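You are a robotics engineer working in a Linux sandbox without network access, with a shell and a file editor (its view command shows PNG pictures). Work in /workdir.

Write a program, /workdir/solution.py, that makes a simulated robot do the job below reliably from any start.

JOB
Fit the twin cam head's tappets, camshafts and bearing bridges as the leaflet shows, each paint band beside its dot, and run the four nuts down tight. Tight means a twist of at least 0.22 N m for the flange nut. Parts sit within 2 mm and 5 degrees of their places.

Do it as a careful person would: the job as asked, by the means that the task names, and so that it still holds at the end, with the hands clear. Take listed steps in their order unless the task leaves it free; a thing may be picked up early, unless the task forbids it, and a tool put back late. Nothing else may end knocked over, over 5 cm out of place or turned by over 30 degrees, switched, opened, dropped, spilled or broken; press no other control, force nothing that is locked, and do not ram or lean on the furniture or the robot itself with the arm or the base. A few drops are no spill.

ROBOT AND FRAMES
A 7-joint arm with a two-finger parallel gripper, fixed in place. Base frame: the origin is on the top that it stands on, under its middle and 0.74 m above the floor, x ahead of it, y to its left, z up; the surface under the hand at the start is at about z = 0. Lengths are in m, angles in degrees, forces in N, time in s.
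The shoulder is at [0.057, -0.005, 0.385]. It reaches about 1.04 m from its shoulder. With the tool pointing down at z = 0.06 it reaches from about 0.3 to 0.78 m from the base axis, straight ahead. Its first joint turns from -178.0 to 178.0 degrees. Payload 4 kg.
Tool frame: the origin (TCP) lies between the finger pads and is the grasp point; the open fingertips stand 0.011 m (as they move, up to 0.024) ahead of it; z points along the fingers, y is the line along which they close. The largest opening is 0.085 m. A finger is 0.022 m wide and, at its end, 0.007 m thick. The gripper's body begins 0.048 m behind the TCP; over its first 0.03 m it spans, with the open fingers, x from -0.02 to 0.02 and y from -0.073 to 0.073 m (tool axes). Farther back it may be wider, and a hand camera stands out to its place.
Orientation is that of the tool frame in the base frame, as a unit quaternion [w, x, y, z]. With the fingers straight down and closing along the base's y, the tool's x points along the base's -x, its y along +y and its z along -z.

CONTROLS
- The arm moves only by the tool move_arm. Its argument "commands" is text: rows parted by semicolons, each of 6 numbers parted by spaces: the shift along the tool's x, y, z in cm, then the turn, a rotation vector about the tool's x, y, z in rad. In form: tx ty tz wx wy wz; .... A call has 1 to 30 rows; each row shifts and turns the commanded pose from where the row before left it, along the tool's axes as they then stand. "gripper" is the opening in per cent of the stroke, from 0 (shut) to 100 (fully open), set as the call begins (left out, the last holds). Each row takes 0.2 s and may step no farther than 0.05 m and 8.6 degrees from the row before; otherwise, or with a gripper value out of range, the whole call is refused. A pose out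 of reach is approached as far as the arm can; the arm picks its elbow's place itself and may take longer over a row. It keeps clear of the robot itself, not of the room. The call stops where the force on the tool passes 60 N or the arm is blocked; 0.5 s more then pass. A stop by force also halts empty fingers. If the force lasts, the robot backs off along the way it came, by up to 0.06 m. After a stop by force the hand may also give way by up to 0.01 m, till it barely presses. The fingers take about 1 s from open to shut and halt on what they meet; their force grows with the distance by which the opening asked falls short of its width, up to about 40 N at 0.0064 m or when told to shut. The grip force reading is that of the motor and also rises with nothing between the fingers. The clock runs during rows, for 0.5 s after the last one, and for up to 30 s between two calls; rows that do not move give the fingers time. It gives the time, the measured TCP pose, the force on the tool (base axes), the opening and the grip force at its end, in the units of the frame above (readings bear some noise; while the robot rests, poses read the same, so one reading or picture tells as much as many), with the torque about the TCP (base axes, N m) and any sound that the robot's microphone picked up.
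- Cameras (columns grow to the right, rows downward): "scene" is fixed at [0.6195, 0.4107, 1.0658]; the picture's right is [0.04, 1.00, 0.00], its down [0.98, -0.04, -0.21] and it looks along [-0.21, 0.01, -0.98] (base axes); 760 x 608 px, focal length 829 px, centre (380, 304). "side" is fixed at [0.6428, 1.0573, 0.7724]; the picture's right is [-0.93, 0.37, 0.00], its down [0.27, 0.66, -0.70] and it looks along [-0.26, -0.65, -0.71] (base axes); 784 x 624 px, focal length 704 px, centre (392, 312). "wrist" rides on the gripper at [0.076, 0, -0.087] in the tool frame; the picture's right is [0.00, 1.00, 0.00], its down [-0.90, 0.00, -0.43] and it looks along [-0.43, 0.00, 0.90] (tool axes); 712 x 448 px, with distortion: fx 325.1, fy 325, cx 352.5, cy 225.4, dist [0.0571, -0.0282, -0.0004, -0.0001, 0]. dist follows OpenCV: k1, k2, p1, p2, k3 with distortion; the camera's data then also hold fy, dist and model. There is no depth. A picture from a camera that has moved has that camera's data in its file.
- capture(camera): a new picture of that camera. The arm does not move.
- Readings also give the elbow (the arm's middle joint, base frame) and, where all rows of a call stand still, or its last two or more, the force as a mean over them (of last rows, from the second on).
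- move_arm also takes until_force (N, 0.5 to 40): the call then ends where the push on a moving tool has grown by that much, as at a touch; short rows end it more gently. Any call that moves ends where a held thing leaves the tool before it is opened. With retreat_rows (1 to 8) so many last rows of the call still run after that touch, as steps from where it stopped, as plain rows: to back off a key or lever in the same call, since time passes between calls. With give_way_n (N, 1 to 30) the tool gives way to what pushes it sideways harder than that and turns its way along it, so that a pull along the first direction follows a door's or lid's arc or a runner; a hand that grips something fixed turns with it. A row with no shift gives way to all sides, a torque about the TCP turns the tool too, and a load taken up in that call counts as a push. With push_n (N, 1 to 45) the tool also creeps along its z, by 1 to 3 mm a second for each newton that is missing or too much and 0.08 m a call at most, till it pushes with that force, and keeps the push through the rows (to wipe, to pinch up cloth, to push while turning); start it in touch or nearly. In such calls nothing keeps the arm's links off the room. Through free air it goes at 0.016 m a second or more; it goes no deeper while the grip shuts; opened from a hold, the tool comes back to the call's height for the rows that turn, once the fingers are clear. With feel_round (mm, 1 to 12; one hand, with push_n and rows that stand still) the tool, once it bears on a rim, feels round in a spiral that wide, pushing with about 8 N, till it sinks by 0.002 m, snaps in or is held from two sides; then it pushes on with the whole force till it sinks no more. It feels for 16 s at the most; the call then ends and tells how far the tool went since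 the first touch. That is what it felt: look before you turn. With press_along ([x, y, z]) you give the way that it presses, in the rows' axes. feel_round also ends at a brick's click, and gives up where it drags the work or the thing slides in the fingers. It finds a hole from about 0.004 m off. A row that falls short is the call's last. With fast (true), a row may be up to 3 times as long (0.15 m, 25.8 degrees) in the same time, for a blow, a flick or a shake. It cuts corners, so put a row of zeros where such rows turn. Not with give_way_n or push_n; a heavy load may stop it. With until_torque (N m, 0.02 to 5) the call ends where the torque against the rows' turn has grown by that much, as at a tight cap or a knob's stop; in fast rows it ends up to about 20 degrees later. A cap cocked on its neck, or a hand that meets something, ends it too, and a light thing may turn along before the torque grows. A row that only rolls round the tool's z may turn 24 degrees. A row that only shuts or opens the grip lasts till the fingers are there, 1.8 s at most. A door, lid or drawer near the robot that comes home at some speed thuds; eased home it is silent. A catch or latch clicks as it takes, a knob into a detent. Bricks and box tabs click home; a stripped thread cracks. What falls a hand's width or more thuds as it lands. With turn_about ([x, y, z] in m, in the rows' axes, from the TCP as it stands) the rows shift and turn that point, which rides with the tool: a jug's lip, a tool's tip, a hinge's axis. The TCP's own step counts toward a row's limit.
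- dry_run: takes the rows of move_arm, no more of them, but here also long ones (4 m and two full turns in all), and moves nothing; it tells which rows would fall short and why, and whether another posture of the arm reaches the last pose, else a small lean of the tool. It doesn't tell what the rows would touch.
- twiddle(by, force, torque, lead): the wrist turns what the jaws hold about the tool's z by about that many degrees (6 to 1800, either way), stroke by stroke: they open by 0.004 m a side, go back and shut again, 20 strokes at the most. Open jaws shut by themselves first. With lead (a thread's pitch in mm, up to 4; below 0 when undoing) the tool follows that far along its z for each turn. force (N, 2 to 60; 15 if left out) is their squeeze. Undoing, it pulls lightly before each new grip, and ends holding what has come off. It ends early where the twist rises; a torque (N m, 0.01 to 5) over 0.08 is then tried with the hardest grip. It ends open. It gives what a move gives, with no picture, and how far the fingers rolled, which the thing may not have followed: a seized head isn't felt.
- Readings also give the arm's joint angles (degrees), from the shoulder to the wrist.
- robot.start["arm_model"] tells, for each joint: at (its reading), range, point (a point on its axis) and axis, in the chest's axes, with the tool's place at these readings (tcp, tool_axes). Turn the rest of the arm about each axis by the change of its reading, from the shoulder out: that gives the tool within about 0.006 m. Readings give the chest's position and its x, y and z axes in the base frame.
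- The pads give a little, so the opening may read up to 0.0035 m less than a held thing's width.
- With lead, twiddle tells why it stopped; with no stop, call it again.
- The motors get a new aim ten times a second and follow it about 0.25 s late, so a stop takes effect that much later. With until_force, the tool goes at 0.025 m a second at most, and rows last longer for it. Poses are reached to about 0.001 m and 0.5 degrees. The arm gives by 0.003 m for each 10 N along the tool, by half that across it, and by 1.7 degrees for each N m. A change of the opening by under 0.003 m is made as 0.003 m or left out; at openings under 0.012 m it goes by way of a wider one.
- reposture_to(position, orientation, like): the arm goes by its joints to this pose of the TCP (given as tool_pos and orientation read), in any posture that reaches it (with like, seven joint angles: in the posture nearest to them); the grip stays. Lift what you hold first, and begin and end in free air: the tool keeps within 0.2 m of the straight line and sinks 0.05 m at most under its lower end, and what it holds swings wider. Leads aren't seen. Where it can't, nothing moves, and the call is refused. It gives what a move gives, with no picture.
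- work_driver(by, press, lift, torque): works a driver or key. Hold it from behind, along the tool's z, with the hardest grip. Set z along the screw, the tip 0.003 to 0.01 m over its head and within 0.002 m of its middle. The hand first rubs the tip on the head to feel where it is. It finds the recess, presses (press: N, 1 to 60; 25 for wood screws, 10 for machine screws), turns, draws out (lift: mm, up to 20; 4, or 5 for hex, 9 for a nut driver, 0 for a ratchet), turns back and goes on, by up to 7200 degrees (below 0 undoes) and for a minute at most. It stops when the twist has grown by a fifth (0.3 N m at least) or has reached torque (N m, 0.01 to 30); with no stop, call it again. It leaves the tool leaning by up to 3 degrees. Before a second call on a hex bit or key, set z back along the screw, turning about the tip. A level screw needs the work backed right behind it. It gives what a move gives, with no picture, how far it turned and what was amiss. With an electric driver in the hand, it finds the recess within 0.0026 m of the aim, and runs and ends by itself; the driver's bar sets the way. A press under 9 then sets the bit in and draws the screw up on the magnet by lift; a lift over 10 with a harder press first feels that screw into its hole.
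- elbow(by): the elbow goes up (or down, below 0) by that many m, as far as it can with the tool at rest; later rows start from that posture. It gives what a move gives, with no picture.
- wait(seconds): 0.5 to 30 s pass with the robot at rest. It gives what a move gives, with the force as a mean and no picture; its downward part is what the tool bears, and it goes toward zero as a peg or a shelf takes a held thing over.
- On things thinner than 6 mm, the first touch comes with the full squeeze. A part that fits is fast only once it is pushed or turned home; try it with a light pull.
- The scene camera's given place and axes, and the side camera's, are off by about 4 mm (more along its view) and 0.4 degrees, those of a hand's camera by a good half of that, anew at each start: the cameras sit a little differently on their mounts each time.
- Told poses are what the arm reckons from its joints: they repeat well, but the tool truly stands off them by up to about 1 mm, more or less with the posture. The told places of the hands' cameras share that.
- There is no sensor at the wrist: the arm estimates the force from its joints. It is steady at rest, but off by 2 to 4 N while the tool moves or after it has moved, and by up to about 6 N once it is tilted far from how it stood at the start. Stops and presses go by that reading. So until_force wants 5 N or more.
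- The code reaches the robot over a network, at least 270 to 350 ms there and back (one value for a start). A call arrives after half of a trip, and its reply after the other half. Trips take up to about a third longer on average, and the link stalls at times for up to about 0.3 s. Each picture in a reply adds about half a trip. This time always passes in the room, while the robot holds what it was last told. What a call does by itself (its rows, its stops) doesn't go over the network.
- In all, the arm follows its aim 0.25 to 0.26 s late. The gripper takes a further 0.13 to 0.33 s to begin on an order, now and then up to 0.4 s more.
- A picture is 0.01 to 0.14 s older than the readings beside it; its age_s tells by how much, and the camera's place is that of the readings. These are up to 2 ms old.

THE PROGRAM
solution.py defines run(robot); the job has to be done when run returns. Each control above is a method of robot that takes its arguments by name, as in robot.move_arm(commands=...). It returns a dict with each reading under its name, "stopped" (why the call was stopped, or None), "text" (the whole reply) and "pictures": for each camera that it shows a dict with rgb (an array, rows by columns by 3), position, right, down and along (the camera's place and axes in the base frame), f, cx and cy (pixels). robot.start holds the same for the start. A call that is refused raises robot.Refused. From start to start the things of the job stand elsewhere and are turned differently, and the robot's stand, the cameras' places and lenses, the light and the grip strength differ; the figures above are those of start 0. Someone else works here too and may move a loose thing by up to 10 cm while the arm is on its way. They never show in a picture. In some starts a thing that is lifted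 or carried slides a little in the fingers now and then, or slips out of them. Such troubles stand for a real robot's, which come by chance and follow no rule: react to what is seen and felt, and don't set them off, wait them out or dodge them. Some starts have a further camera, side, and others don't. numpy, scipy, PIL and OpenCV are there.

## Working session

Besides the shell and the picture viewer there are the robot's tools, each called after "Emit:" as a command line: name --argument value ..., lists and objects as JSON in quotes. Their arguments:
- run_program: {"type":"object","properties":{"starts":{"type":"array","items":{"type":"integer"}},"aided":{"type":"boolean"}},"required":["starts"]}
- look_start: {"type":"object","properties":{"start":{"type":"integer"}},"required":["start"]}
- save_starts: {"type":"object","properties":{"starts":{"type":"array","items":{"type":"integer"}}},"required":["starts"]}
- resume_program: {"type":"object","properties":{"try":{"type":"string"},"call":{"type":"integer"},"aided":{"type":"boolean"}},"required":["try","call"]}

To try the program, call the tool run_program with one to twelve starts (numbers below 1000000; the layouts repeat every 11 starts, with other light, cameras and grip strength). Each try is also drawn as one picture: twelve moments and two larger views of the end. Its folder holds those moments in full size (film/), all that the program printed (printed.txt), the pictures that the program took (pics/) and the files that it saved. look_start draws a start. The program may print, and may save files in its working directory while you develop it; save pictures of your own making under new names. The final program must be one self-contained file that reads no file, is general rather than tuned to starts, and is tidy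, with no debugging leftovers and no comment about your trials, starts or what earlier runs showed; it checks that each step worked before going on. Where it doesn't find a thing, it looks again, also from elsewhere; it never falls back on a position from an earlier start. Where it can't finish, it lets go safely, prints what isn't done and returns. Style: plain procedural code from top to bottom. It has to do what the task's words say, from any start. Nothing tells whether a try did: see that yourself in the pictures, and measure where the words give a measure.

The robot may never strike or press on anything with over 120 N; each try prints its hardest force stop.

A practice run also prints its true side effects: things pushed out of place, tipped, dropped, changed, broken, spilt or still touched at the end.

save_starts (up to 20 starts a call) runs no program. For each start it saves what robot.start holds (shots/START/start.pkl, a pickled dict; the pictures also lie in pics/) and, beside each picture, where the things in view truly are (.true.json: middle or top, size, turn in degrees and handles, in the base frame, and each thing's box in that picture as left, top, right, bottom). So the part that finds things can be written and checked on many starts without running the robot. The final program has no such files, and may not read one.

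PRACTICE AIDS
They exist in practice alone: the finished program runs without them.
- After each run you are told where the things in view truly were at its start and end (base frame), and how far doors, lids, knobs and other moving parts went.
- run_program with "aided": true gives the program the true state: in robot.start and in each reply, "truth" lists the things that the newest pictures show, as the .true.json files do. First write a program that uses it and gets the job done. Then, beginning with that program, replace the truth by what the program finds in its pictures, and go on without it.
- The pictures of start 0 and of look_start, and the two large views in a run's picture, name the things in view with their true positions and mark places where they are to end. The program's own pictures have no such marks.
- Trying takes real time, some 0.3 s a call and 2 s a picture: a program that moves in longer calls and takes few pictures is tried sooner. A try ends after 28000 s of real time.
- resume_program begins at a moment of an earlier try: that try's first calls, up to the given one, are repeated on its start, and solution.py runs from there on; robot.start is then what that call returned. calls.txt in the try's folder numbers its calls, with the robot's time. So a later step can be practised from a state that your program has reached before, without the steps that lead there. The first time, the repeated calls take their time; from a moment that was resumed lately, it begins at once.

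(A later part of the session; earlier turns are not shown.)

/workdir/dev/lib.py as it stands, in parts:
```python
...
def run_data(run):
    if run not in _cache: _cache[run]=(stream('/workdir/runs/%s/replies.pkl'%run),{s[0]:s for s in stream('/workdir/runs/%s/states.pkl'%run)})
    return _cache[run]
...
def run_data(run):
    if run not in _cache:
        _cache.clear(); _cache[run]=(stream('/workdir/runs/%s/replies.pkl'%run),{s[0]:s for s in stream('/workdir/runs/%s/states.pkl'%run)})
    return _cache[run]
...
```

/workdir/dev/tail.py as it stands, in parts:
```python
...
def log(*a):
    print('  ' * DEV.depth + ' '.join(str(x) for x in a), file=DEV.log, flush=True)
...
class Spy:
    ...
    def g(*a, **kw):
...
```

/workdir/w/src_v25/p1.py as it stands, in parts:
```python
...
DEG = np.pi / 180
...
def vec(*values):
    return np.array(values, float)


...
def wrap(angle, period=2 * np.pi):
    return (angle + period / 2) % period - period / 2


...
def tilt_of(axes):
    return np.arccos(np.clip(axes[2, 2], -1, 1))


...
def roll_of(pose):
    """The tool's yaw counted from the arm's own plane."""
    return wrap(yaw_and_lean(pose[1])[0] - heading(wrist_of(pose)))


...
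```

View /workdir/runs/026_start45/film.png

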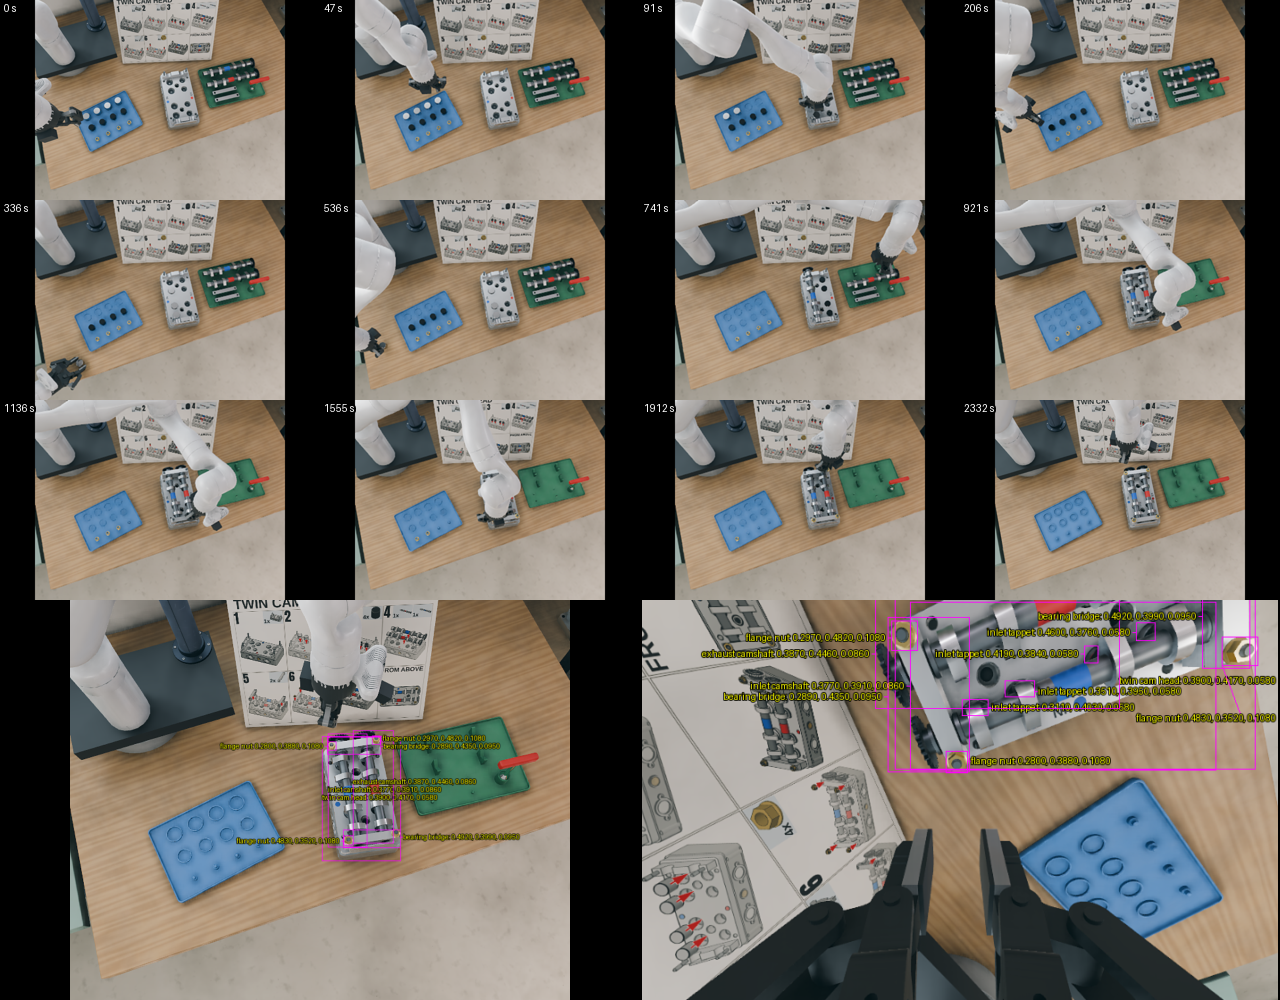

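```bash
cd /workdir && grep -nE "^> fit_part|left the tool|thud|> find_part|> inspect|< inspect|> set_aside|< set_aside|> run_down|< run_down|< plan_aside" runs/026_start45/log.txt | cut -c1-260; grep -c "until_torque" runs/026_start4[2-9]/log.txt;  grep -c "torque grew" runs/026_start*/log.txt
```

```text
47:> fit_part inlet tappet
88:> fit_part inlet tappet
129:> fit_part inlet tappet
170:> fit_part inlet tappet
186:    #86 t137.0 16r <[327.2  36.4 170.8] y-0.6 l[ 0.2 -0.3]> e[  19.4 -360.5    0.8] F[1.2 0.2 0. ] T-0.01 g0.0/27 j7 5  heard: thud ; stopped in row 6: the held thing left the tool; the commanded pose is now the measured one
188:  > find_part inlet tappet [327.2  36.4   0. ]
228:    > inspect inlet tappet [321.7 -29.5  20. ]
245:    < inspect  True
250:  > set_aside {kind=inlet tappet pose=<[322.6 -39.6  28.4] y-95.7 tilt64 to-96> stray=True}
251:    < plan_aside  {price=6.547 pose=<[322.6 -39.6  28.4] y-95.7 tilt64 to-96> grip=<[-6.6  0.  -0.5] y0.0 l[30.  0.]> tool=<[322.9 -36.2  34.1] y-95.7 l[-33.5   0. ]> width=0.028 rank=0 miss=0.1745 stance=<[ 0.   0.  26.1] y0.0 tilt10 to0> rest=<[513.6 -61
268:  < set_aside  <[513.6 -61.4  26.1] y0.0>
269:  > inspect inlet tappet [513.6 -61.4  14.1] <[513.6 -61.4  26.1] y0.0>
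289:  < inspect  True
293:  > set_aside {kind=inlet tappet pose=<[509.6 -59.9   0. ] y-0.0 tilt180 to-92> stray=True}
294:    < plan_aside  {price=33.82 pose=<[509.6 -59.9   0. ] y-60.0 tilt180 to-92> grip=<[ 11.6   0.  -25. ] y180.0 tilt50 to180> tool=<[515.4 -70.   25. ] y120.0 l[50.  0.]> width=0.028 rank=1 miss=0 stance=<[ 0.   0.  14.3] y0.0 tilt90 to180> rest=<[501.1 -6
312:  < set_aside  <[501.1 -67.4  14.3] y30.0 tilt90 to-150>
313:  > inspect inlet tappet [511.5 -61.4  14.3] <[501.1 -67.4  14.3] y30.0 tilt90 to-150>
333:  < inspect  True
337:  > set_aside {kind=inlet tappet pose=<[504.6 -72.6  14. ] y-150.0 tilt90 to-150> stray=True}
338:    < plan_aside  {price=8.713 pose=<[504.6 -72.6  14. ] y-150.0 tilt90 to-150> grip=<[-11.1   0.    1.2] y180.0 l[-40.   0.]> tool=<[503.6 -73.2  25.1] y30.0 l[50.  0.]> width=0.028 rank=0 miss=0 stance=<[ 0.   0.  24.7] y0.0> rest=<[511.5 -61.4  24.7] y3
347:      #197 t432.4 32r <[502.3 -73.3 205.5] y29.9 l[49.9 -0.2]> e[ 0.9 -7.  -4.5] F[ 0.8 -0.9  0.3] T0.19 g0.0/23 j7 2  heard: thud ; stopped in row 6: the held thing left the tool; the commanded pose is now the measured one
349:  < set_aside  None
350:  > find_part inlet tappet [502.3 -73.3   0. ]
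391:    > inspect inlet tappet [ 416.9 -113.8   10.6]
414:    < inspect  True
473:> fit_part exhaust tappet
513:> fit_part exhaust tappet
556:> fit_part exhaust tappet
597:> fit_part exhaust tappet
664:> fit_part inlet camshaft
705:> fit_part exhaust camshaft
768:> fit_part bridge
809:> fit_part bridge
877:> fit_part nut
911:    > run_down <[-102.5  -47.3  120. ] y0.0>
1143:    < run_down  True
1146:> fit_part nut
1179:    > run_down <[-102.5   47.3  120. ] y0.0>
1412:    < run_down  True
1415:> fit_part nut
1449:    > run_down <[102.5 -47.3 120. ] y0.0>
1680:    < run_down  True
1683:> fit_part nut
1716:    > run_down <[102.5  47.3 120. ] y0.0>
1966:    < run_down  True
runs/026_start42/log.txt:36
runs/026_start43/log.txt:32
runs/026_start44/log.txt:32
runs/026_start45/log.txt:52
runs/026_start46/log.txt:33
runs/026_start47/log.txt:33
runs/026_start48/log.txt:36
runs/026_start49/log.txt:32
runs/026_start42/log.txt:10
runs/026_start43/log.txt:4
runs/026_start44/log.txt:5
runs/026_start45/log.txt:6
runs/026_start46/log.txt:6
runs/026_start47/log.txt:7
runs/026_start48/log.txt:12
runs/026_start49/log.txt:5
runs/026_start50/log.txt:5
runs/026_start51/log.txt:4
runs/026_start52/log.txt:7
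runs/026_start53/log.txt:9
```

```bash
cd /workdir && awk '/> run_down/{c++} c==2' runs/026_start45/log.txt | head -60 | cut -c1-220
```

```text
    > run_down <[-102.5   47.3  120. ] y0.0>
      #760 t1267.4 1r <[480.  350.1 179.8] y170.8 l[-0.3 -0.1]> e[ 0.4 -0.4  1. ] F[1.8 0.5 0.4] T-0.26 g21.2/0 j7 -32 gap=0.021 
      #761 t1268.4 1r <[480.3 350.2 171. ] y170.8 l[-0.3 -0.1]> e[ 0.1 -0.3  1. ] F[ 1.6  0.6 -0.9] T0.03 g21.2/0 j7 -31  
      #762 t1269.7 2r <[480.2 350.4 175.6] y170.8 l[-0.3 -0.1]> e[-0.  -0.1  0.6] F[1.3 0.6 0.1] T-0.09 g21.2/0 j7 -31  
      #763 pic wrist settle[ 0.1 -0.2 -0.5] e[ 0.1 -0.1  0.1]
      < fit find_nut {nut <[481.1 350.3 120. ] y170.9> n56 s0.93 m0.71 d[ 0.2 -0.3 -0. ] [ 0.   0.  -0.1]}
      < find_nut  <[481.1 350.3 120. ] y170.9>
      #764 t1271.5 2r <[481.2 350.1 139.1] y170.8 l[-0.2 -0.1]> e[ 0.1 -0.2  0.4] F[ 2.  -0.8  0.4] T0.13 g21.2/0 j7 -30  
      #765 t1273.2 1r <[481.3 350.4 139.4] y170.8 l[ 0.3 -0.3]> e[0.2 0.1 0.7] F[ 1.9  1.6 -0.1] T-0.03 g12.8/36 j7 -30 gap=0 
      #766 t1279.1 22r <[480.4 350.7 138.3] y-5.4 l[0.1 0.1]> e[-0.7  0.4  0.6] F[ 1.3 -1.2 -0.6] T-0.02 g12.8/36 j7 -175 until_torque=0.22 out of reach, approached as far as the arm can: row 14 (row 14: joint 7 at its e
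      #767 t1280.3 2r <[480.6 350.9 138.4] y-5.3 l[0.1 0.1]> e[0.2 0.2 0.1] F[ 2.  -2.5 -0.5] T0.05 g12.8/36 j7 -175  out of reach, approached as far as the arm can: row 2 (row 2: joint 7 at its end (1 is at the shoulder
      #768 t1281.5 2r <[480.6 350.9 138.4] y-5.3 l[0.1 0.1]> e[0. 0. 0.] F[ 2.9 -1.   0.3] T0.05 g12.8/36 j7 -175  out of reach, approached as far as the arm can: row 2 (row 2: joint 7 at its end (1 is at the shoulder); 
      #769 t1282.8 2r <[480.6 350.9 138.4] y-5.2 l[0.1 0.1]> e[0. 0. 0.] F[ 3.  -0.8  0.4] T0.05 g12.8/36 j7 -175  out of reach, approached as far as the arm can: row 2 (row 2: joint 7 at its end (1 is at the shoulder); 
      #770 t1284.0 2r <[480.6 350.9 138.4] y-5.2 l[0.1 0.1]> e[0. 0. 0.] F[ 2.8 -0.6  0.6] T0.05 g12.8/36 j7 -175  out of reach, approached as far as the arm can: row 2 (row 2: joint 7 at its end (1 is at the shoulder); 
      #771 t1285.3 2r <[480.6 350.9 138.4] y-5.2 l[0.1 0.1]> e[0. 0. 0.] F[ 2.9 -0.8  0.4] T0.05 g12.8/36 j7 -175  out of reach, approached as far as the arm can: row 2 (row 2: joint 7 at its end (1 is at the shoulder); 
      #772 t1286.5 2r <[480.6 350.9 138.4] y-5.2 l[0.1 0.1]> e[0. 0. 0.] F[ 2.9 -0.7  0.5] T0.05 g12.8/36 j7 -175  out of reach, approached as far as the arm can: row 2 (row 2: joint 7 at its end (1 is at the shoulder); 
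      #773 t1287.8 2r <[480.6 350.9 138.4] y-5.2 l[0.1 0.1]> e[0. 0. 0.] F[ 2.8 -0.7  0.5] T0.06 g12.8/36 j7 -175  out of reach, approached as far as the arm can: row 2 (row 2: joint 7 at its end (1 is at the shoulder); 
      #774 t1289.0 2r <[480.6 350.9 138.4] y-5.2 l[0.1 0.1]> e[0. 0. 0.] F[ 2.8 -0.7  0.6] T0.06 g12.8/36 j7 -175  out of reach, approached as far as the arm can: row 2 (row 2: joint 7 at its end (1 is at the shoulder); 
      #775 t1290.2 2r <[480.6 350.9 138.4] y-5.2 l[0.1 0.1]> e[0. 0. 0.] F[ 2.9 -0.6  0.6] T0.05 g12.8/36 j7 -175  out of reach, approached as far as the arm can: row 2 (row 2: joint 7 at its end (1 is at the shoulder); 
      #776 t1291.5 2r <[480.6 350.9 138.4] y-5.2 l[0.1 0.1]> e[0. 0. 0.] F[ 2.9 -0.7  0.6] T0.06 g12.8/36 j7 -175  out of reach, approached as far as the arm can: row 2 (row 2: joint 7 at its end (1 is at the shoulder); 
      #777 t1292.9 1r <[480.6 350.9 138.3] y-5.3 l[0.1 0.1]> e[ 0.   0.  -0.1] F[ 3.  -0.5  0.4] T0.04 g21.2/0 j7 -175 gap=0.021 
      #778 t1297.0 13r <[480.3 350.9 143.4] y174.7 l[ 0.1 -0.3]> e[-0.3  0.   0. ] F[2.3 0.9 0.5] T-0.04 g21.2/0 j7 -17  
      #779 pic wrist settle[ 0.3 -0.1 -0. ] e[-0. -0. -0.]
      < fit find_nut {nut <[481.7 351.  119.4] y-6.1> n59 s0.98 m0.66 d[-0.2  0.1 -0. ] [-0.  -0.  -0.8]}
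      < find_nut  <[481.7 351.  119.4] y-6.1>
      #780 t1298.7 1r <[481.5 350.4 137.8] y174.0 l[0.2 0.2]> e[-0.2 -0.6 -0.3] F[1.9 0.  0. ] T-0.11 g21.2/0 j7 -17  
      #781 t1300.3 1r <[481.7 351.2 138.1] y174.0 l[0.2 0.2]> e[ 0.   0.2 -0. ] F[3.5 1.5 0.1] T-0.07 g12.8/36 j7 -17 gap=0 
      #782 t1302.7 22r <[481.6 351.  137.8] y121.9 l[-0.   0.3]> e[-0.1  0.   0.7] F[1.8 1.4 1.5] T0.14 g12.8/36 j7 -62 until_torque=0.22 stopped in row 5: the torque grew by the amount asked; the commanded pose is now t
      #783 t1304.0 2r <[481.6 351.  137.8] y117.9 l[0.  0.2]> e[0. 0. 0.] F[1.7 1.1 1.7] T0.09 g12.8/36 j7 -66  
      #784 t1305.2 2r <[481.6 351.  137.8] y114.0 l[0.  0.2]> e[0. 0. 0.] F[1.2 0.2 0.5] T0.15 g12.8/36 j7 -69  
      #785 t1306.4 2r <[481.5 350.9 137.8] y110.2 l[0.  0.2]> e[-0.1 -0.1  0. ] F[ 3.7 -0.2  0.6] T0.13 g12.8/36 j7 -72  
      #786 t1307.7 2r <[481.5 350.9 137.8] y106.0 l[-0.1  0.2]> e[-0.1 -0.1  0. ] F[1.1 0.  1.3] T0.09 g12.8/36 j7 -76  
      #787 t1308.9 2r <[481.5 350.9 137.7] y101.9 l[-0.1  0.2]> e[-0.1 -0.1 -0.1] F[ 0.9 -1.7  0.2] T0.02 g12.8/35 j7 -80  
      #788 t1310.2 2r <[481.5 350.9 137.7] y97.9 l[0.  0.2]> e[-0.1 -0.1 -0.1] F[ 1.5  0.1 -0.1] T0.05 g12.8/36 j7 -84  
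      #789 t1311.5 2r <[481.5 350.9 137.7] y94.0 l[0.  0.2]> e[-0.1 -0.1 -0.1] F[2.2 0.4 1.5] T0.04 g12.8/35 j7 -87  
      #790 t1312.7 2r <[481.5 350.9 137.7] y89.8 l[-0.   0.2]> e[-0.1 -0.1 -0.1] F[2.2 1.1 0. ] T0.12 g12.8/36 j7 -91  
      #791 t1314.0 2r <[481.5 350.9 137.7] y86.0 l[-0.   0.2]> e[-0.1 -0.1 -0.1] F[ 1.5  0.5 -1.5] T0.11 g12.8/36 j7 -94  
      #792 t1315.2 2r <[481.4 350.9 137.7] y81.9 l[-0.   0.2]> e[-0.2 -0.1 -0.1] F[ 0.8  0.7 -0.5] T-0.01 g12.8/35 j7 -98  
      #793 t1316.7 1r <[481.5 350.9 137.6] y81.9 l[-0.   0.2]> e[-0.1 -0.1 -0.2] F[ 0.9  0.7 -0.6] T0.00 g21.2/0 j7 -98 gap=0.021 
      #794 t1319.7 10r <[481.4 351.1 142.3] y-158.0 l[0.2 0.2]> e[-0.2  0.1 -0.5] F[ 2.5 -0.8 -0.1] T0.04 g21.2/0 j7 6  
      #795 pic wrist settle[0.1 0.2 0.6] e[-0.  0.  0.]
      < fit find_nut {nut <[481.7 351.3 119.1] y-38.8> n57 s0.95 m0.66 d[-0.2 -0.1  0. ] [ 0.  -0.   5.2]}
      < find_nut  <[481.7 351.3 119.1] y-38.8>
      #796 t1321.4 1r <[481.6 350.9 137.5] y-159.0 l[0.1 0.1]> e[-0.1 -0.3 -0.3] F[1.4 1.2 0.6] T0.12 g21.2/0 j7 6  
      #797 t1323.2 1r <[481.5 351.  137.8] y-158.9 l[0.1 0.1]> e[-0.2 -0.2 -0. ] F[1.5 1.5 0.4] T0.13 g12.8/36 j7 6 gap=0 
      #798 t1328.1 24r <[481.2 351.  136.6] y-5.0 l[-0.1  0.1]> e[-0.5 -0.2 -0.2] F[-0.4  0.3 -0.8] T0.03 g12.8/36 j7 -175 until_torque=0.22 out of reach, approached as far as the arm can: row 16 (row 16: joint 7 at its 
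      #799 t1329.4 2r <[481.3 351.2 136.6] y-4.9 l[-0.2 -0. ]> e[0.1 0.2 0. ] F[-0.3  1.2 -0.3] T-0.06 g12.8/36 j7 -175  out of reach, approached as far as the arm can: row 2 (row 2: joint 7 at its end (1 is at the shoul
      #800 t1330.6 2r <[481.3 351.1 136.6] y-4.9 l[-0.2 -0. ]> e[ 0.  -0.1  0. ] F[-0.1  1.9  0.7] T-0.12 g12.8/36 j7 -175  out of reach, approached as far as the arm can: row 2 (row 2: joint 7 at its end (1 is at the sh
      #801 t1331.8 2r <[481.3 351.2 136.6] y-4.9 l[-0.2 -0. ]> e[0.  0.1 0. ] F[-0.1  1.9  0.9] T-0.14 g12.8/36 j7 -175  out of reach, approached as far as the arm can: row 2 (row 2: joint 7 at its end (1 is at the shoul
      #802 t1333.1 2r <[481.3 351.2 136.6] y-4.9 l[-0.2 -0. ]> e[0. 0. 0.] F[0.1 2.  0.8] T-0.13 g12.8/36 j7 -175  out of reach, approached as far as the arm can: row 2 (row 2: joint 7 at its end (1 is at the shoulder); 
      #803 t1334.3 2r <[481.3 351.2 136.6] y-4.9 l[-0.2 -0. ]> e[0. 0. 0.] F[0.1 1.9 0.7] T-0.13 g12.8/36 j7 -175  out of reach, approached as far as the arm can: row 2 (row 2: joint 7 at its end (1 is at the shoulder); 
      #804 t1335.6 2r <[481.3 351.2 136.6] y-4.9 l[-0.2 -0. ]> e[0. 0. 0.] F[0.  1.9 0.9] T-0.14 g12.8/36 j7 -175  out of reach, approached as far as the arm can: row 2 (row 2: joint 7 at its end (1 is at the shoulder); 
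      #805 t1336.8 2r <[481.3 351.2 136.6] y-4.9 l[-0.2 -0. ]> e[0. 0. 0.] F[0.  1.9 0.9] T-0.13 g12.8/36 j7 -175  out of reach, approached as far as the arm can: row 2 (row 2: joint 7 at its end (1 is at the shoulder); 
      #806 t1338.0 2r <[481.3 351.2 136.6] y-4.9 l[-0.1 -0. ]> e[0. 0. 0.] F[-0.1  1.7  0.8] T-0.13 g12.8/36 j7 -175  out of reach, approached as far as the arm can: row 2 (row 2: joint 7 at its end (1 is at the shoulder
      #807 t1339.3 2r <[481.3 351.2 136.6] y-4.9 l[-0.1 -0. ]> e[0. 0. 0.] F[0.1 1.7 0.9] T-0.13 g12.8/36 j7 -175  out of reach, approached as far as the arm can: row 2 (row 2: joint 7 at its end (1 is at the shoulder); 
      #808 t1340.5 2r <[481.3 351.2 136.6] y-4.9 l[-0.1 -0. ]> e[0. 0. 0.] F[0.1 1.9 0.7] T-0.13 g12.8/36 j7 -175  out of reach, approached as far as the arm can: row 2 (row 2: joint 7 at its end (1 is at the shoulder); 
      #809 t1342.0 1r <[481.8 350.9 136.8] y-4.9 l[-0.1 -0. ]> e[ 0.5 -0.3  0.2] F[ 2.9  1.1 -0.2] T-0.13 g21.2/0 j7 -175 gap=0.021 
      #810 t1345.9 13r <[481.2 350.6 141.4] y175.3 l[-0.1 -0.1]> e[-0.1 -0.6 -0.2] F[ 2.3 -0.9  0.3] T-0.01 g21.2/0 j7 -18  
      #811 pic wrist settle[0.3 0.2 0.2] e[ 0. -0. -0.]
      < fit find_nut {nut <[481.9 351.3 118.4] y115.2> n57 s0.95 m0.65 d[-0.1  0.1 -0. ] [0.  0.  0.1]}
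```

```bash
cd /workdir && cat w/t71.py; cat > w/t76.py <<'EOF'
exec(open('/workdir/dev/lib.py').read())
import sys
np.set_printoptions(precision=0,suppress=True)
for run in sys.argv[2:]:
    R,S=run_data(run); last=None; out=[]
    for n,(name,kw,r) in enumerate(R):
        if 'joint angles' not in r: continue
        w,x,y,z=r['orientation']; pose=vec(*r['tool_pos']),Rotation.from_quat([x,y,z,w]).as_matrix()
        q=vec(*r['joint angles']); off=wrap(q[6]*DEG-roll_of(pose))/DEG; out.append(off)
        if sys.argv[1]=='v' and (last is None or np.abs(q[:6]-last[:6]).max()>45):
            print(n,name,q,'off %.0f'%off,'elbow',vec(*r['elbow'])*1000,'tcp',pose[0]*1000,'lean %.0f'%(tilt_of(-pose[1])/DEG)); last=q
    print(run,np.percentile(out,[0,5,50,95,100]))
EOF
python3 w/t76.py v 026_start45; python3 w/t76.py q 026_start4{2,3,4,6,7,8,9} 026_start5{0,1,2,3}
```

```text
exec(open('/workdir/dev/lib.py').read())
import sys
run=sys.argv[1]; R,S=run_data(run)
print([ (j['at'],j['range']) for j in R[0][2]['arm_model']['joints']] if 'joints' in R[0][2]['arm_model'] else R[0][2]['arm_model'])
for n in range(int(sys.argv[2]),int(sys.argv[3])):
    name,kw,r=R[n]
    if name=='move_arm':
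        print(n,len(kw['commands'].split(';')),np.array(r['tool_pos'])*1000,r['joint angles'],r['elbow'],kw['commands'][:120] if len(sys.argv)>4 else '')
0 start [-47.  38. -83.  94.  38.  82. 140.] off -38 elbow [ 224. -193.  721.] tcp [460.  12. 373.] lean 0
2 move_arm [ 22.  54. -61.  80.  47.  74. 106.] off -34 elbow [375. 117. 638.] tcp [396. 418. 246.] lean 0
8 move_arm [  57.   44.    6.   85.   -6.   51. -118.] off 5 elbow [223. 244. 687.] tcp [376. 433. 179.] lean 0
11 move_arm [  2.  18. -18. 119.   8.  44. -26.] off -8 elbow [185.  -2. 787.] tcp [382.  98. 252.] lean 0
13 move_arm [ 39.  37. -19.  65.  11.  80. -57.] off -8 elbow [258. 153. 723.] tcp [424. 414. 358.] lean 0
21 move_arm [-12.  19. -38. 122.  16.  45. 132.] off -18 elbow [188. -35. 784.] tcp [362. 100. 252.] lean 0
30 move_arm [ 38.  50.   6. 136.  42.  -7.  89.] off -43 elbow [317. 191. 658.] tcp [303. 160.  36.] lean 0
32 move_arm [ 27.  50. -31.  82.  28.  56. 107.] off -21 elbow [351. 139. 655.] tcp [457. 376. 170.] lean 0
44 move_arm [  3.  25. -26. 136.  28.  23.  98.] off -29 elbow [237.   4. 766.] tcp [312. 110. 170.] lean 0
50 move_arm [ 28.  48. -32.  88.  30.  52. 100.] off -24 elbow [339. 141. 667.] tcp [417. 381. 168.] lean 0
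62 move_arm [  3.  23. -13. 137.  14.  21.  62.] off -15 elbow [223.   3. 773.] tcp [320.  61. 170.] lean 0
87 move_arm [54. 37.  4. 84. -3. 59. -6.] off 2 elbow [215. 204. 719.] tcp [384. 413. 246.] lean 0
95 move_arm [ 67.  62.  13.  33. -12.  78. -61.] off 4 elbow [209. 340. 582.] tcp [378. 653. 251.] lean 8
101 move_arm [ 20.  14.   2. 123.  -1.  42. 150.] off 1 elbow [160.  30. 792.] tcp [363. 101. 252.] lean 0
105 move_arm [ -7.  43.  -2. 142. -14.  -6. 148.] off 14 elbow [345. -39. 692.] tcp [316. -22.  70.] lean 0
112 move_arm [ 37.  34.  62. 139. -55.  37.  18.] off 61 elbow [256. 135. 732.] tcp [328. -36. 169.] lean 0
124 move_arm [ -8.  58.  44. 132. -72.  67.  19.] off 75 elbow [413. -60. 606.] tcp [323. -36.  91.] lean 33
128 move_arm [ -6.  30.   6. 125. -54.   9.  63.] off 53 elbow [272. -29. 747.] tcp [506. -60. 170.] lean 20
137 move_arm [-11.  37.  -6. 103.   6.  40. 129.] off -5 elbow [308. -56. 720.] tcp [509. -53. 169.] lean 0
145 move_arm [ 19.  44.  44. 102. -39.  50. -10.] off 35 elbow [341.  89. 685.] tcp [520. -68. 169.] lean 0
157 move_arm [-68.  50. -56. 114.   8.  24.  71.] off -11 elbow [ 172. -298.  660.] tcp [514. -68. 210.] lean 37
158 move_arm [-48.  77. -64.  59.  20.  98. 117.] off -28 elbow [ 329. -309.  483.] tcp [516. -70. 210.] lean 50
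159 elbow [-31.  63. -12.  60. -19.  98. 146.] off 0 elbow [ 380. -196.  576.] tcp [516. -69. 210.] lean 50
164 move_arm [18. 62. 34. 60. -6. 97. 39.] off 14 elbow [418. 109. 577.] tcp [523. -54. 210.] lean 40
173 move_arm [-12.  37.  -6. 104.   6.  39. 129.] off -6 elbow [306. -55. 722.] tcp [506. -54. 170.] lean 0
181 move_arm [ 19.  43.  43. 103. -38.  49. -10.] off 34 elbow [339.  87. 688.] tcp [516. -68. 169.] lean 0
192 move_arm [-62.  43. -32. 133.  70. -27.  -0.] off -69 elbow [ 186. -256.  694.] tcp [503. -72. 209.] lean 50
198 move_arm [ 64.  38.  22.  84. 165. -60. -99.] off -168 elbow [180. 235. 713.] tcp [389. 412. 246.] lean 0
202 move_arm [  69.   31.   75.  121.  143.  -56. -155.] off -137 elbow [148. 205. 742.] tcp [382.  98. 253.] lean 0
204 move_arm [  81.   71.  115.   78.  105. -118. -176.] off -129 elbow [139. 393. 513.] tcp [419. 368. 344.] lean 0
209 elbow [ 75.  61.  32.  38. 151. -77. -56.] off -169 elbow [165. 356. 584.] tcp [359. 654. 249.] lean 8
213 move_arm [ 53.  17.  44. 124. 163. -45. -11.] off -160 elbow [143.  99. 786.] tcp [363. 100. 253.] lean 0
217 move_arm [  3.  49.  28. 123. 119. -24.  12.] off -122 elbow [380.  12. 658.] tcp [ 412. -105.   59.] lean 0
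224 move_arm [  29.   60.   82.  119.  114.  -70. -159.] off -115 elbow [384. 170. 593.] tcp [ 422. -121.  170.] lean 0
300 move_arm [ 72.  39.  24. 104. 158. -42. -53.] off -160 elbow [145. 251. 712.] tcp [312. 377. 168.] lean 0
334 move_arm [ 23.  49.   2. 129. 133.  -3.  -5.] off -133 elbow [357. 119. 658.] tcp [365. 120.  34.] lean 0
336 move_arm [ 64.  50.  27.  79. 156. -57. -27.] off -162 elbow [206. 291. 652.] tcp [425. 436. 168.] lean 0
349 move_arm [ 39.  29.  36. 130. 146. -31.  -7.] off -145 elbow [224. 125. 752.] tcp [372.  70. 170.] lean 0
388 move_arm [ 15.  50.  16. 131.  91. -12.  24.] off -93 elbow [375.  80. 653.] tcp [380.  20.  34.] lean 0
390 move_arm [ 83.  48.  40.  91. 144. -54. -41.] off -151 elbow [103. 312. 664.] tcp [316. 452. 170.] lean 0
401 move_arm [  73.   44.   90.  121.  131.  -69. -141.] off -123 elbow [159. 282. 681.] tcp [382.  98. 253.] lean 0
403 move_arm [  81.   71.  115.   78.  105. -118. -176.] off -129 elbow [139. 393. 514.] tcp [419. 369. 344.] lean 0
408 elbow [ 73.  60.  26.  39. 156. -76. -58.] off -171 elbow [173. 349. 591.] tcp [360. 654. 251.] lean 8
412 move_arm [ 52.  17.  42. 124. 164. -45. -12.] off -162 elbow [143.  94. 787.] tcp [362. 100. 252.] lean 0
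417 move_arm [  78.   74.   49.   28.  132.  -85. -152.] off -169 elbow [151. 395. 497.] tcp [316. 677. 169.] lean 3
423 move_arm [ 69.  45.  33.  93. 148. -53. -32.] off -154 elbow [173. 278. 680.] tcp [373. 387. 169.] lean 3
435 move_arm [  75.   76.   60.   27.  120.  -85. -146.] off -167 elbow [177. 392. 484.] tcp [373. 670. 170.] lean 6
442 move_arm [ 71.  53.  40.  80. 140. -66. -32.] off -152 elbow [175. 318. 636.] tcp [385. 442. 170.] lean 6
453 move_arm [  73.   46.   92.  121.  130.  -70. -140.] off -122 elbow [160. 288. 675.] tcp [382.  98. 252.] lean 0
455 move_arm [  81.   72.  115.   78.  105. -118. -176.] off -129 elbow [139. 393. 513.] tcp [419. 368. 343.] lean 0
460 elbow [ 73.  61.  26.  38. 157. -76. -58.] off -172 elbow [175. 350. 589.] tcp [360. 654. 249.] lean 8
464 move_arm [ 51.  17.  41. 124. 164. -45. -12.] off -161 elbow [144.  93. 786.] tcp [363. 100. 252.] lean 0
469 move_arm [  69.   75.   51.   24.  131.  -89. -146.] off -170 elbow [213. 379. 487.] tcp [409. 624. 169.] lean 0
475 move_arm [  68.   59.   54.   76.  132.  -68. -110.] off -148 elbow [202. 334. 599.] tcp [489. 400. 170.] lean 1
486 move_arm [  67.   75.   52.   25.  129.  -87. -142.] off -169 elbow [229. 371. 489.] tcp [442. 619. 169.] lean 3
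492 move_arm [  94.   49.   54.  102.  129.  -54. -117.] off -137 elbow [ 43. 319. 659.] tcp [285. 427. 169.] lean 3
510 move_arm [  81.   71.  115.   78.  105. -118. -176.] off -129 elbow [138. 393. 513.] tcp [418. 369. 343.] lean 0
515 elbow [ 73.  60.  26.  38. 157. -76. -58.] off -171 elbow [175. 348. 591.] tcp [358. 654. 251.] lean 8
519 move_arm [ 52.  17.  42. 124. 164. -45. -12.] off -162 elbow [142.  94. 787.] tcp [364. 100. 253.] lean 0
530 move_arm [ 60.  58.  32.  64. 150. -66. -37.] off -163 elbow [246. 305. 608.] tcp [496. 443. 169.] lean 0
544 move_arm [  74.   84.   93.   66.   94.  -95. -175.] off -142 elbow [184. 400. 425.] tcp [496. 445. 137.] lean 0
556 move_arm [ 64.  62.  42.  66. 140. -66. -10.] off -156 elbow [231. 330. 582.] tcp [494. 443. 142.] lean 0
560 move_arm [  74.   86.   98.   66.   90.  -99. -175.] off -143 elbow [188. 401. 406.] tcp [495. 445. 137.] lean 0
604 move_arm [ 64.  62.  41.  65. 141. -66. -10.] off -157 elbow [233. 330. 581.] tcp [494. 445. 141.] lean 0
608 move_arm [  74.   84.   92.   66.   95.  -95. -175.] off -143 elbow [185. 400. 426.] tcp [495. 445. 134.] lean 0
620 move_arm [ 63.  62.  41.  65. 141. -66. -10.] off -157 elbow [233. 330. 581.] tcp [494. 446. 140.] lean 0
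624 move_arm [  74.   82.   90.   66.   97.  -93. -175.] off -143 elbow [186. 399. 434.] tcp [495. 445. 135.] lean 0
636 move_arm [ 63.  62.  42.  65. 140. -67.  -9.] off -157 elbow [233. 331. 578.] tcp [495. 445. 140.] lean 0
640 move_arm [  74.   83.   91.   66.   96.  -94. -176.] off -143 elbow [186. 400. 427.] tcp [495. 445. 133.] lean 0
652 move_arm [ 63.  62.  40.  65. 142. -66. -10.] off -158 elbow [236. 328. 582.] tcp [496. 445. 139.] lean 0
656 move_arm [  74.   85.   94.   66.   93.  -96. -175.] off -142 elbow [186. 400. 418.] tcp [495. 445. 133.] lean 0
684 move_arm [ 63.  62.  40.  65. 142. -66. -10.] off -158 elbow [235. 329. 581.] tcp [495. 444. 138.] lean 0
688 move_arm [  74.   85.   94.   66.   93.  -96. -175.] off -143 elbow [186. 400. 417.] tcp [495. 445. 131.] lean 0
745 move_arm [ 68.  68.  91. 119. 110. -80.  -6.] off -112 elbow [216. 360. 538.] tcp [421. 128. 170.] lean 0
746 elbow [ 32.  32.  16. 117. 164. -33. -59.] off -164 elbow [252. 111. 743.] tcp [421. 129. 170.] lean 0
766 move_arm [  76.   89.  102.   86.   90. -102. -175.] off -130 elbow [176. 405. 387.] tcp [481. 351. 138.] lean 0
778 move_arm [ 61.  53.  39.  85. 142. -56. -17.] off -152 elbow [230. 294. 633.] tcp [480. 351. 143.] lean 0
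798 move_arm [  76.   87.  100.   85.   92. -100. -175.] off -130 elbow [176. 405. 398.] tcp [481. 352. 136.] lean 0
810 move_arm [ 60.  53.  37.  85. 144. -54. -18.] off -153 elbow [235. 289. 636.] tcp [481. 351. 141.] lean 0
814 move_arm [  76.   85.   96.   85.   95.  -96. -176.] off -131 elbow [173. 404. 417.] tcp [481. 352. 136.] lean 0
826 move_arm [ 61.  54.  39.  84. 142. -56. -16.] off -152 elbow [230. 296. 631.] tcp [482. 352. 142.] lean 0
830 move_arm [  75.   92.  106.   86.   87. -105. -176.] off -130 elbow [180. 403. 366.] tcp [482. 351. 135.] lean 0
842 move_arm [ 60.  53.  37.  85. 144. -54. -18.] off -153 elbow [234. 289. 637.] tcp [479. 351. 140.] lean 1
846 move_arm [  76.   86.   97.   85.   94.  -97. -175.] off -130 elbow [174. 404. 412.] tcp [482. 351. 134.] lean 0
858 move_arm [ 62.  54.  40.  84. 141. -56. -16.] off -151 elbow [229. 300. 627.] tcp [481. 352. 139.] lean 0
862 move_arm [  76.   83.   94.   86.   96.  -94. -176.] off -130 elbow [170. 404. 428.] tcp [481. 351. 135.] lean 0
874 move_arm [ 59.  52.  36.  85. 145. -54. -19.] off -154 elbow [237. 286. 638.] tcp [480. 350. 139.] lean 0
878 move_arm [  76.   84.   95.   85.   95.  -96. -175.] off -131 elbow [174. 404. 419.] tcp [482. 351. 134.] lean 0
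890 move_arm [ 60.  54.  38.  84. 143. -55. -17.] off -153 elbow [234. 293. 632.] tcp [482. 352. 139.] lean 0
894 move_arm [  76.   85.   95.   86.   95.  -96. -175.] off -130 elbow [172. 404. 417.] tcp [481. 351. 133.] lean 0
906 move_arm [ 61.  54.  38.  85. 142. -55. -17.] off -152 elbow [232. 294. 631.] tcp [482. 352. 138.] lean 0
910 move_arm [  76.   88.  100.   85.   91. -101. -175.] off -131 elbow [178. 404. 392.] tcp [481. 351. 132.] lean 1
922 move_arm [ 60.  54.  37.  84. 144. -55. -18.] off -153 elbow [236. 291. 632.] tcp [482. 351. 137.] lean 0
926 move_arm [  76.   84.   95.   86.   95.  -95. -176.] off -130 elbow [172. 404. 420.] tcp [481. 351. 132.] lean 0
938 move_arm [ 60.  53.  37.  85. 143. -55. -17.] off -152 elbow [236. 291. 633.] tcp [482. 352. 137.] lean 0
942 move_arm [  76.   92.  105.   86.   87. -104. -176.] off -130 elbow [178. 404. 367.] tcp [481. 351. 131.] lean 0
954 move_arm [ 60.  53.  36.  86. 144. -53. -18.] off -153 elbow [235. 289. 635.] tcp [478. 351. 136.] lean 0
992 move_arm [ 102.   85.   97.   90.   95.  -98. -175.] off -128 elbow [-13. 414. 413.] tcp [292. 476. 138.] lean 0
1004 move_arm [ 85.  51.  36.  89. 144. -52. -20.] off -152 elbow [ 97. 326. 648.] tcp [292. 477. 143.] lean 0
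1008 move_arm [ 102.   86.   98.   89.   94.  -98. -175.] off -128 elbow [-14. 414. 407.] tcp [292. 477. 137.] lean 0
1020 move_arm [ 86.  51.  38.  89. 143. -53. -19.] off -151 elbow [ 93. 330. 645.] tcp [293. 477. 142.] lean 0
1024 move_arm [ 102.   86.   99.   89.   94.  -99. -175.] off -128 elbow [-12. 414. 405.] tcp [293. 478. 136.] lean 0
1036 move_arm [ 86.  52.  39.  88. 143. -53. -18.] off -151 elbow [ 90. 332. 641.] tcp [293. 478. 141.] lean 0
1040 move_arm [ 101.   87.  100.   89.   92. -100. -175.] off -128 elbow [ -9. 415. 399.] tcp [293. 478. 135.] lean 0
1052 move_arm [ 84.  51.  36.  88. 145. -52. -20.] off -152 elbow [ 99. 328. 646.] tcp [294. 478. 141.] lean 0
1056 move_arm [ 101.   88.  101.   89.   91. -101. -175.] off -128 elbow [ -8. 415. 391.] tcp [294. 478. 135.] lean 0
1068 move_arm [ 85.  52.  38.  88. 143. -53. -19.] off -152 elbow [ 95. 331. 642.] tcp [295. 478. 140.] lean 0
1072 move_arm [ 101.   87.   99.   89.   92. -100. -175.] off -128 elbow [-10. 415. 399.] tcp [294. 478. 134.] lean 0
1085 move_arm [ 86.  52.  39.  89. 142. -53. -18.] off -150 elbow [ 89. 332. 641.] tcp [291. 477. 139.] lean 0
1089 move_arm [ 102.   86.   97.   89.   94.  -97. -175.] off -128 elbow [-12. 414. 411.] tcp [294. 478. 134.] lean 0
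1101 move_arm [ 84.  52.  36.  88. 144. -52. -20.] off -152 elbow [ 98. 330. 644.] tcp [294. 478. 139.] lean 0
1105 move_arm [ 101.   89.  101.   89.   91. -101. -175.] off -128 elbow [ -9. 415. 387.] tcp [294. 478. 133.] lean 0
1117 move_arm [ 85.  52.  38.  88. 143. -53. -18.] off -151 elbow [ 94. 332. 641.] tcp [294. 478. 138.] lean 0
1121 move_arm [ 101.   88.  101.   89.   91. -101. -175.] off -128 elbow [-10. 415. 390.] tcp [294. 478. 132.] lean 0
1133 move_arm [ 85.  52.  38.  88. 143. -53. -19.] off -152 elbow [ 94. 333. 640.] tcp [294. 478. 137.] lean 0
1137 move_arm [ 102.   85.   96.   89.   95.  -96. -175.] off -128 elbow [-12. 414. 416.] tcp [294. 478. 132.] lean 0
1149 move_arm [ 86.  52.  38.  88. 142. -53. -18.] off -151 elbow [ 93. 333. 640.] tcp [293. 478. 137.] lean 0
1153 move_arm [ 102.   86.   97.   89.   94.  -98. -175.] off -128 elbow [-12. 414. 406.] tcp [294. 479. 131.] lean 0
1165 move_arm [ 85.  52.  37.  88. 143. -52. -18.] off -152 elbow [ 96. 333. 640.] tcp [294. 479. 136.] lean 0
1169 move_arm [ 102.   85.   95.   89.   95.  -95. -175.] off -128 elbow [-14. 413. 417.] tcp [294. 479. 131.] lean 0
1181 move_arm [ 86.  52.  38.  89. 142. -52. -18.] off -151 elbow [ 92. 334. 639.] tcp [292. 479. 135.] lean 0
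1196 move_arm [ 39.  62.  51. 122.  99. -44. -39.] off -106 elbow [356. 230. 576.] tcp [434.  29.  38.] lean 0
1198 move_arm [ 101.   54.   68.  108.  122.  -62. -107.] off -128 elbow [  2. 337. 630.] tcp [276. 382. 170.] lean 0
1281 move_arm [ 102.   95.  110.  108.   91. -111. -175.] off -115 elbow [-16. 412. 340.] tcp [278. 387. 136.] lean 0
1293 move_arm [ 85.  44.  37. 108. 142. -42. -25.] off -145 elbow [ 94. 292. 686.] tcp [278. 384. 140.] lean 0
1297 move_arm [ 103.   93.  107.  108.   92. -108. -175.] off -115 elbow [-21. 412. 357.] tcp [279. 387. 135.] lean 0
1310 move_arm [ 84.  43.  35. 108. 142. -41. -26.] off -146 elbow [ 99. 288. 689.] tcp [278. 382. 139.] lean 0
1314 move_arm [ 104.   89.  103.  108.   95. -102. -175.] off -115 elbow [-28. 412. 386.] tcp [278. 386. 134.] lean 0
1327 move_arm [ 84.  44.  36. 108. 142. -42. -26.] off -145 elbow [ 96. 291. 687.] tcp [279. 383. 139.] lean 0
1331 move_arm [ 103.   92.  105.  108.   93. -105. -175.] off -115 elbow [-24. 412. 367.] tcp [279. 387. 133.] lean 0
1344 move_arm [ 82.  43.  33. 108. 145. -40. -28.] off -148 elbow [105. 284. 692.] tcp [278. 383. 138.] lean 0
1348 move_arm [ 104.   90.  103.  108.   94. -103. -175.] off -115 elbow [-27. 412. 380.] tcp [279. 387. 133.] lean 0
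1361 move_arm [ 83.  43.  35. 108. 143. -40. -26.] off -146 elbow [100. 289. 688.] tcp [278. 384. 137.] lean 0
1365 move_arm [ 104.   90.  103.  108.   95. -103. -176.] off -115 elbow [-26. 412. 382.] tcp [279. 387. 132.] lean 1
1378 move_arm [ 82.  43.  34. 108. 144. -40. -27.] off -147 elbow [106. 286. 690.] tcp [279. 383. 138.] lean 0
1382 move_arm [ 103.   93.  106.  108.   93. -106. -175.] off -115 elbow [-23. 412. 359.] tcp [279. 387. 131.] lean 0
1395 move_arm [ 83.  43.  34. 108. 143. -40. -27.] off -147 elbow [101. 289. 688.] tcp [278. 384. 136.] lean 0
1399 move_arm [ 103.   92.  105.  108.   93. -105. -176.] off -115 elbow [-24. 412. 365.] tcp [279. 388. 131.] lean 0
1412 move_arm [ 82.  43.  33. 108. 144. -40. -28.] off -148 elbow [107. 287. 689.] tcp [281. 383. 136.] lean 0
026_start45 [-172. -162. -130.    6.   97.]
026_start42 [-105.  -54.  -27.   48.   56.]
026_start43 [-52. -45. -13.  39.  42.]
026_start44 [-43. -38.  12.  49. 105.]
026_start46 [-66. -51. -17.  43.  50.]
026_start47 [-54. -42.  14.  51. 110.]
026_start48 [-61. -49. -12.  45.  56.]
026_start49 [-52. -48.  -1.  48.  62.]
026_start50 [-67. -44.  -8.  38.  41.]
026_start51 [-71. -59. -27.  56.  61.]
026_start52 [-79. -72. -21.  42.  50.]
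026_start53 [-97. -55. -14.  47.  61.]
```

```bash
cd /workdir && sed -n 196,206p runs/026_start45/calls.txt | cut -c1-160; cat > solution.py <<'EOF'
import numpy as np
def run(robot):
    r = robot.start
    print(r['tool_pos'], r['orientation'], r['joint angles'], r['clock'])
    q = list(r['joint angles'])
    wrap = lambda a: (a + 180) % 360 - 180
    like = [q[0], q[1], q[2], q[3], wrap(q[4] + 180), -q[5], wrap(q[6] + 180)]
    try:
        s = robot.reposture_to(position=list(r['tool_pos']), orientation=list(r['orientation']), like=like)
        print(s['text'])
    except robot.Refused as e:
        print('refused', e)
EOF
```

```text
196 430.5 s move_arm
197 432.4 s move_arm
198 436.5 s move_arm
199 436.9 s capture
200 439.4 s move_arm
201 441.8 s move_arm
202 446.1 s move_arm
203 446.4 s capture
204 449.8 s move_arm
205 450.2 s capture
206 451.4 s move_arm
```

Emit:
resume_program --try "026_start45" --call 198

```text
start 45: the program ran to its end; ended at 449 s after 1 calls; force stops 0; side effects: none; picture: runs/027_start45/film.png
truly, at the start (base frame, m): twin cam head middle [0.387, 0.413, 0.058], turned 171.0 degrees; inlet tappet middle [0.328, 0.011, 0.017], turned 100.0 degrees; inlet tappet middle [0.319, 0.061, 0.017], turned 100.0 degrees; inlet tappet middle [0.311, 0.11, 0.017], turned 100.0 degrees; inlet tappet middle [0.302, 0.159, 0.017], turned 100.0 degrees; inlet camshaft middle [0.318, 0.678, 0.032], turned 85.0 degrees; exhaust tappet middle [0.382, 0.021, 0.017], turned 100.0 degrees; exhaust tappet middle [0.373, 0.07, 0.017], turned 100.0 degrees; exhaust tappet middle [0.365, 0.119, 0.017], turned 100.0 degrees; exhaust tappet middle [0.356, 0.169, 0.017], turned 100.0 degrees; exhaust camshaft middle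 [0.374, 0.673, 0.032], turned 85.0 degrees; bearing bridge middle [0.41, 0.625, 0.014], turned -5.0 degrees; bearing bridge middle [0.444, 0.622, 0.014], turned -5.0 degrees; flange nut middle [0.436, 0.03, 0.015], turned 100.0 degrees; flange nut middle [0.428, 0.08, 0.015], turned 100.0 degrees; flange nut middle [0.419, 0.129, 0.015], turned 100.0 degrees
truly, at the end (base frame, m): twin cam head middle [0.387, 0.413, 0.058], turned 171.0 degrees; inlet tappet middle [0.418, -0.112, 0.012], turned -126.0 degrees; inlet tappet middle [0.349, 0.391, 0.058], turned 139.0 degrees; inlet tappet middle [0.417, 0.381, 0.058], turned 115.0 degrees; inlet tappet middle [0.457, 0.374, 0.058], turned 107.0 degrees; inlet camshaft middle [0.318, 0.678, 0.032], turned 85.0 degrees; exhaust tappet middle [0.382, 0.021, 0.017], turned 100.0 degrees; exhaust tappet middle [0.373, 0.07, 0.017], turned 100.0 degrees; exhaust tappet middle [0.365, 0.119, 0.017], turned 100.0 degrees; exhaust tappet middle [0.356, 0.169, 0.017], turned 100.0 degrees; exhaust camshaft middle [0.374, 0.673, 0.032], turned 85.0 degrees; bearing bridge middle [0.41, 0.625, 0.014], turned -5.0 degrees; bearing bridge middle [0.444, 0.622, 0.014], turned -5.0 degrees; flange nut middle [0.436, 0.03, 0.015], turned 100.0 degrees; flange nut middle [0.428, 0.08, 0.015], turned 100.0 degrees; flange nut middle [0.419, 0.129, 0.015], turned 100.0 degrees
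[0.3887, 0.4116, 0.2464] [0.001, 0.496, 0.868, 0.0] [64.2, 38.5, 21.7, 84.0, 164.7, -60.3, -98.6] 436.5
clock: 448.8
tool_pos: [0.3886, 0.4115, 0.2459]
orientation: [0.001, 0.496, 0.868, -0.002]
wrist_force: [1.1, -0.3, 0.2]
torque: [0.07, 0.25, -0.09]
finger_gap: 0.0
gripper_force: 25.2
joint angles: [64.9, 38.9, 23.2, 83.8, -16.3, 60.8, 82.2]
elbow: [0.1781, 0.238, 0.711]
chest position: [-0.0001, -0.0002, 0.3847]
chest axes: [[1.0, 0.0, 0.0], [0.0, 1.0, 0.0], [0.0, 0.0, 1.0]]
```

```bash
cd /workdir && cat > w/t77.py <<'EOF'
import sys,re
for run in sys.argv[1:]:
    L=open('/workdir/runs/%s/log.txt'%run).read().split('\n'); out=[]; seq=[]; n=0
    for l in L:
        if '> run_down' in l: seq=[]; n=0
        m=re.search(r' T(\S+) g([\d.]+)/(\d+)',l)
        if m: seq.append((float(m.group(1)),float(m.group(2)),int(m.group(3)))); n+='until_torque' in l
        if '< run_down' in l:
            k=max(i for i,s in enumerate(seq) if s[1]<18)
            out.append('%s n%d T[%s] g%.1f/%d after %.2f'%(l.split()[-1],n,' '.join('%.2f'%s[0] for s in seq[k-2:k+1]),seq[k][1],seq[k][2],seq[k+1][0]))
    print(run[-2:],' | '.join(out))
EOF
python3 w/t77.py 026_start4{2,3,4,5,6,7,8,9} 026_start5{0,1,2,3}
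```

```text
42 True n9 T[0.43 0.35 0.31] g14.1/33 after 0.07 | True n10 T[0.40 0.50 0.30] g14.1/33 after 0.09 | True n8 T[0.23 0.39 0.38] g14.1/33 after 0.13 | True n9 T[0.38 0.37 0.33] g14.1/33 after 0.11
43 True n8 T[0.05 0.24 0.20] g13.9/27 after -0.03 | True n8 T[0.22 0.37 0.26] g13.9/27 after 0.08 | True n8 T[0.21 0.23 0.22] g13.9/27 after 0.03 | True n8 T[0.22 0.25 0.24] g13.9/27 after 0.11
44 True n8 T[0.19 0.24 0.20] g14.0/34 after -0.03 | True n8 T[0.12 0.28 0.25] g14.0/35 after -0.01 | True n8 T[0.23 0.26 0.06] g14.0/35 after -0.18 | True n8 T[0.08 0.10 0.31] g14.0/35 after 0.11
45 True n13 T[0.21 0.28 0.26] g14.0/36 after 0.00 | True n13 T[0.32 0.32 0.30] g14.0/36 after 0.00 | True n13 T[0.16 0.43 0.33] g14.0/36 after 0.06 | True n13 T[0.36 0.44 0.28] g14.0/36 after 0.06
46 True n8 T[0.16 0.23 0.26] g14.0/34 after -0.03 | True n9 T[0.39 0.40 0.48] g14.0/34 after 0.21 | True n8 T[0.39 0.47 0.38] g14.0/33 after 0.09 | True n8 T[0.37 0.40 0.34] g14.0/34 after 0.09
47 True n8 T[-0.12 0.05 0.23] g14.0/34 after 0.00 | True n9 T[0.02 0.03 0.06] g14.0/34 after -0.20 | True n8 T[-0.03 0.16 -0.07] g14.0/34 after -0.27 | True n8 T[-0.08 0.30 0.01] g14.0/34 after -0.20
48 True n9 T[0.31 0.29 0.20] g14.0/28 after 0.01 | True n10 T[0.14 0.13 0.16] g14.0/28 after -0.03 | True n9 T[0.20 0.27 0.04] g14.0/28 after -0.01 | True n8 T[0.07 0.34 0.31] g14.0/27 after 0.10
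49 True n8 T[0.28 0.31 0.17] g13.9/27 after 0.01 | True n8 T[0.14 0.37 0.36] g13.9/27 after 0.13 | True n8 T[0.09 0.14 0.33] g13.9/27 after 0.11 | True n8 T[0.24 0.41 0.31] g13.9/27 after 0.14
50 True n8 T[-0.04 -0.04 0.00] g14.0/30 after -0.13 | True n8 T[-0.02 -0.08 0.03] g14.0/30 after 0.00 | True n8 T[0.09 0.20 0.16] g14.0/30 after -0.12 | True n9 T[0.11 0.10 0.09] g14.0/30 after -0.14
51 True n8 T[0.07 0.12 0.32] g13.9/42 after -0.04 | True n8 T[0.32 0.30 0.24] g13.9/41 after -0.07 | True n8 T[0.13 0.32 0.20] g13.9/41 after -0.06 | True n8 T[0.33 0.40 0.36] g13.9/41 after -0.02
52 True n8 T[0.26 0.41 0.36] g14.0/34 after 0.17 | True n9 T[0.35 0.40 0.28] g14.0/34 after 0.02 | True n8 T[0.18 0.19 0.23] g14.0/34 after -0.03 | True n9 T[0.26 0.29 0.20] g14.0/34 after 0.04
53 True n8 T[-0.10 0.28 0.32] g13.9/37 after 0.06 | True n9 T[0.07 0.33 0.33] g13.9/36 after -0.04 | True n8 T[0.23 0.38 0.11] g13.9/37 after -0.05 | True n8 T[0.06 0.13 0.25] g13.9/37 after -0.05
```

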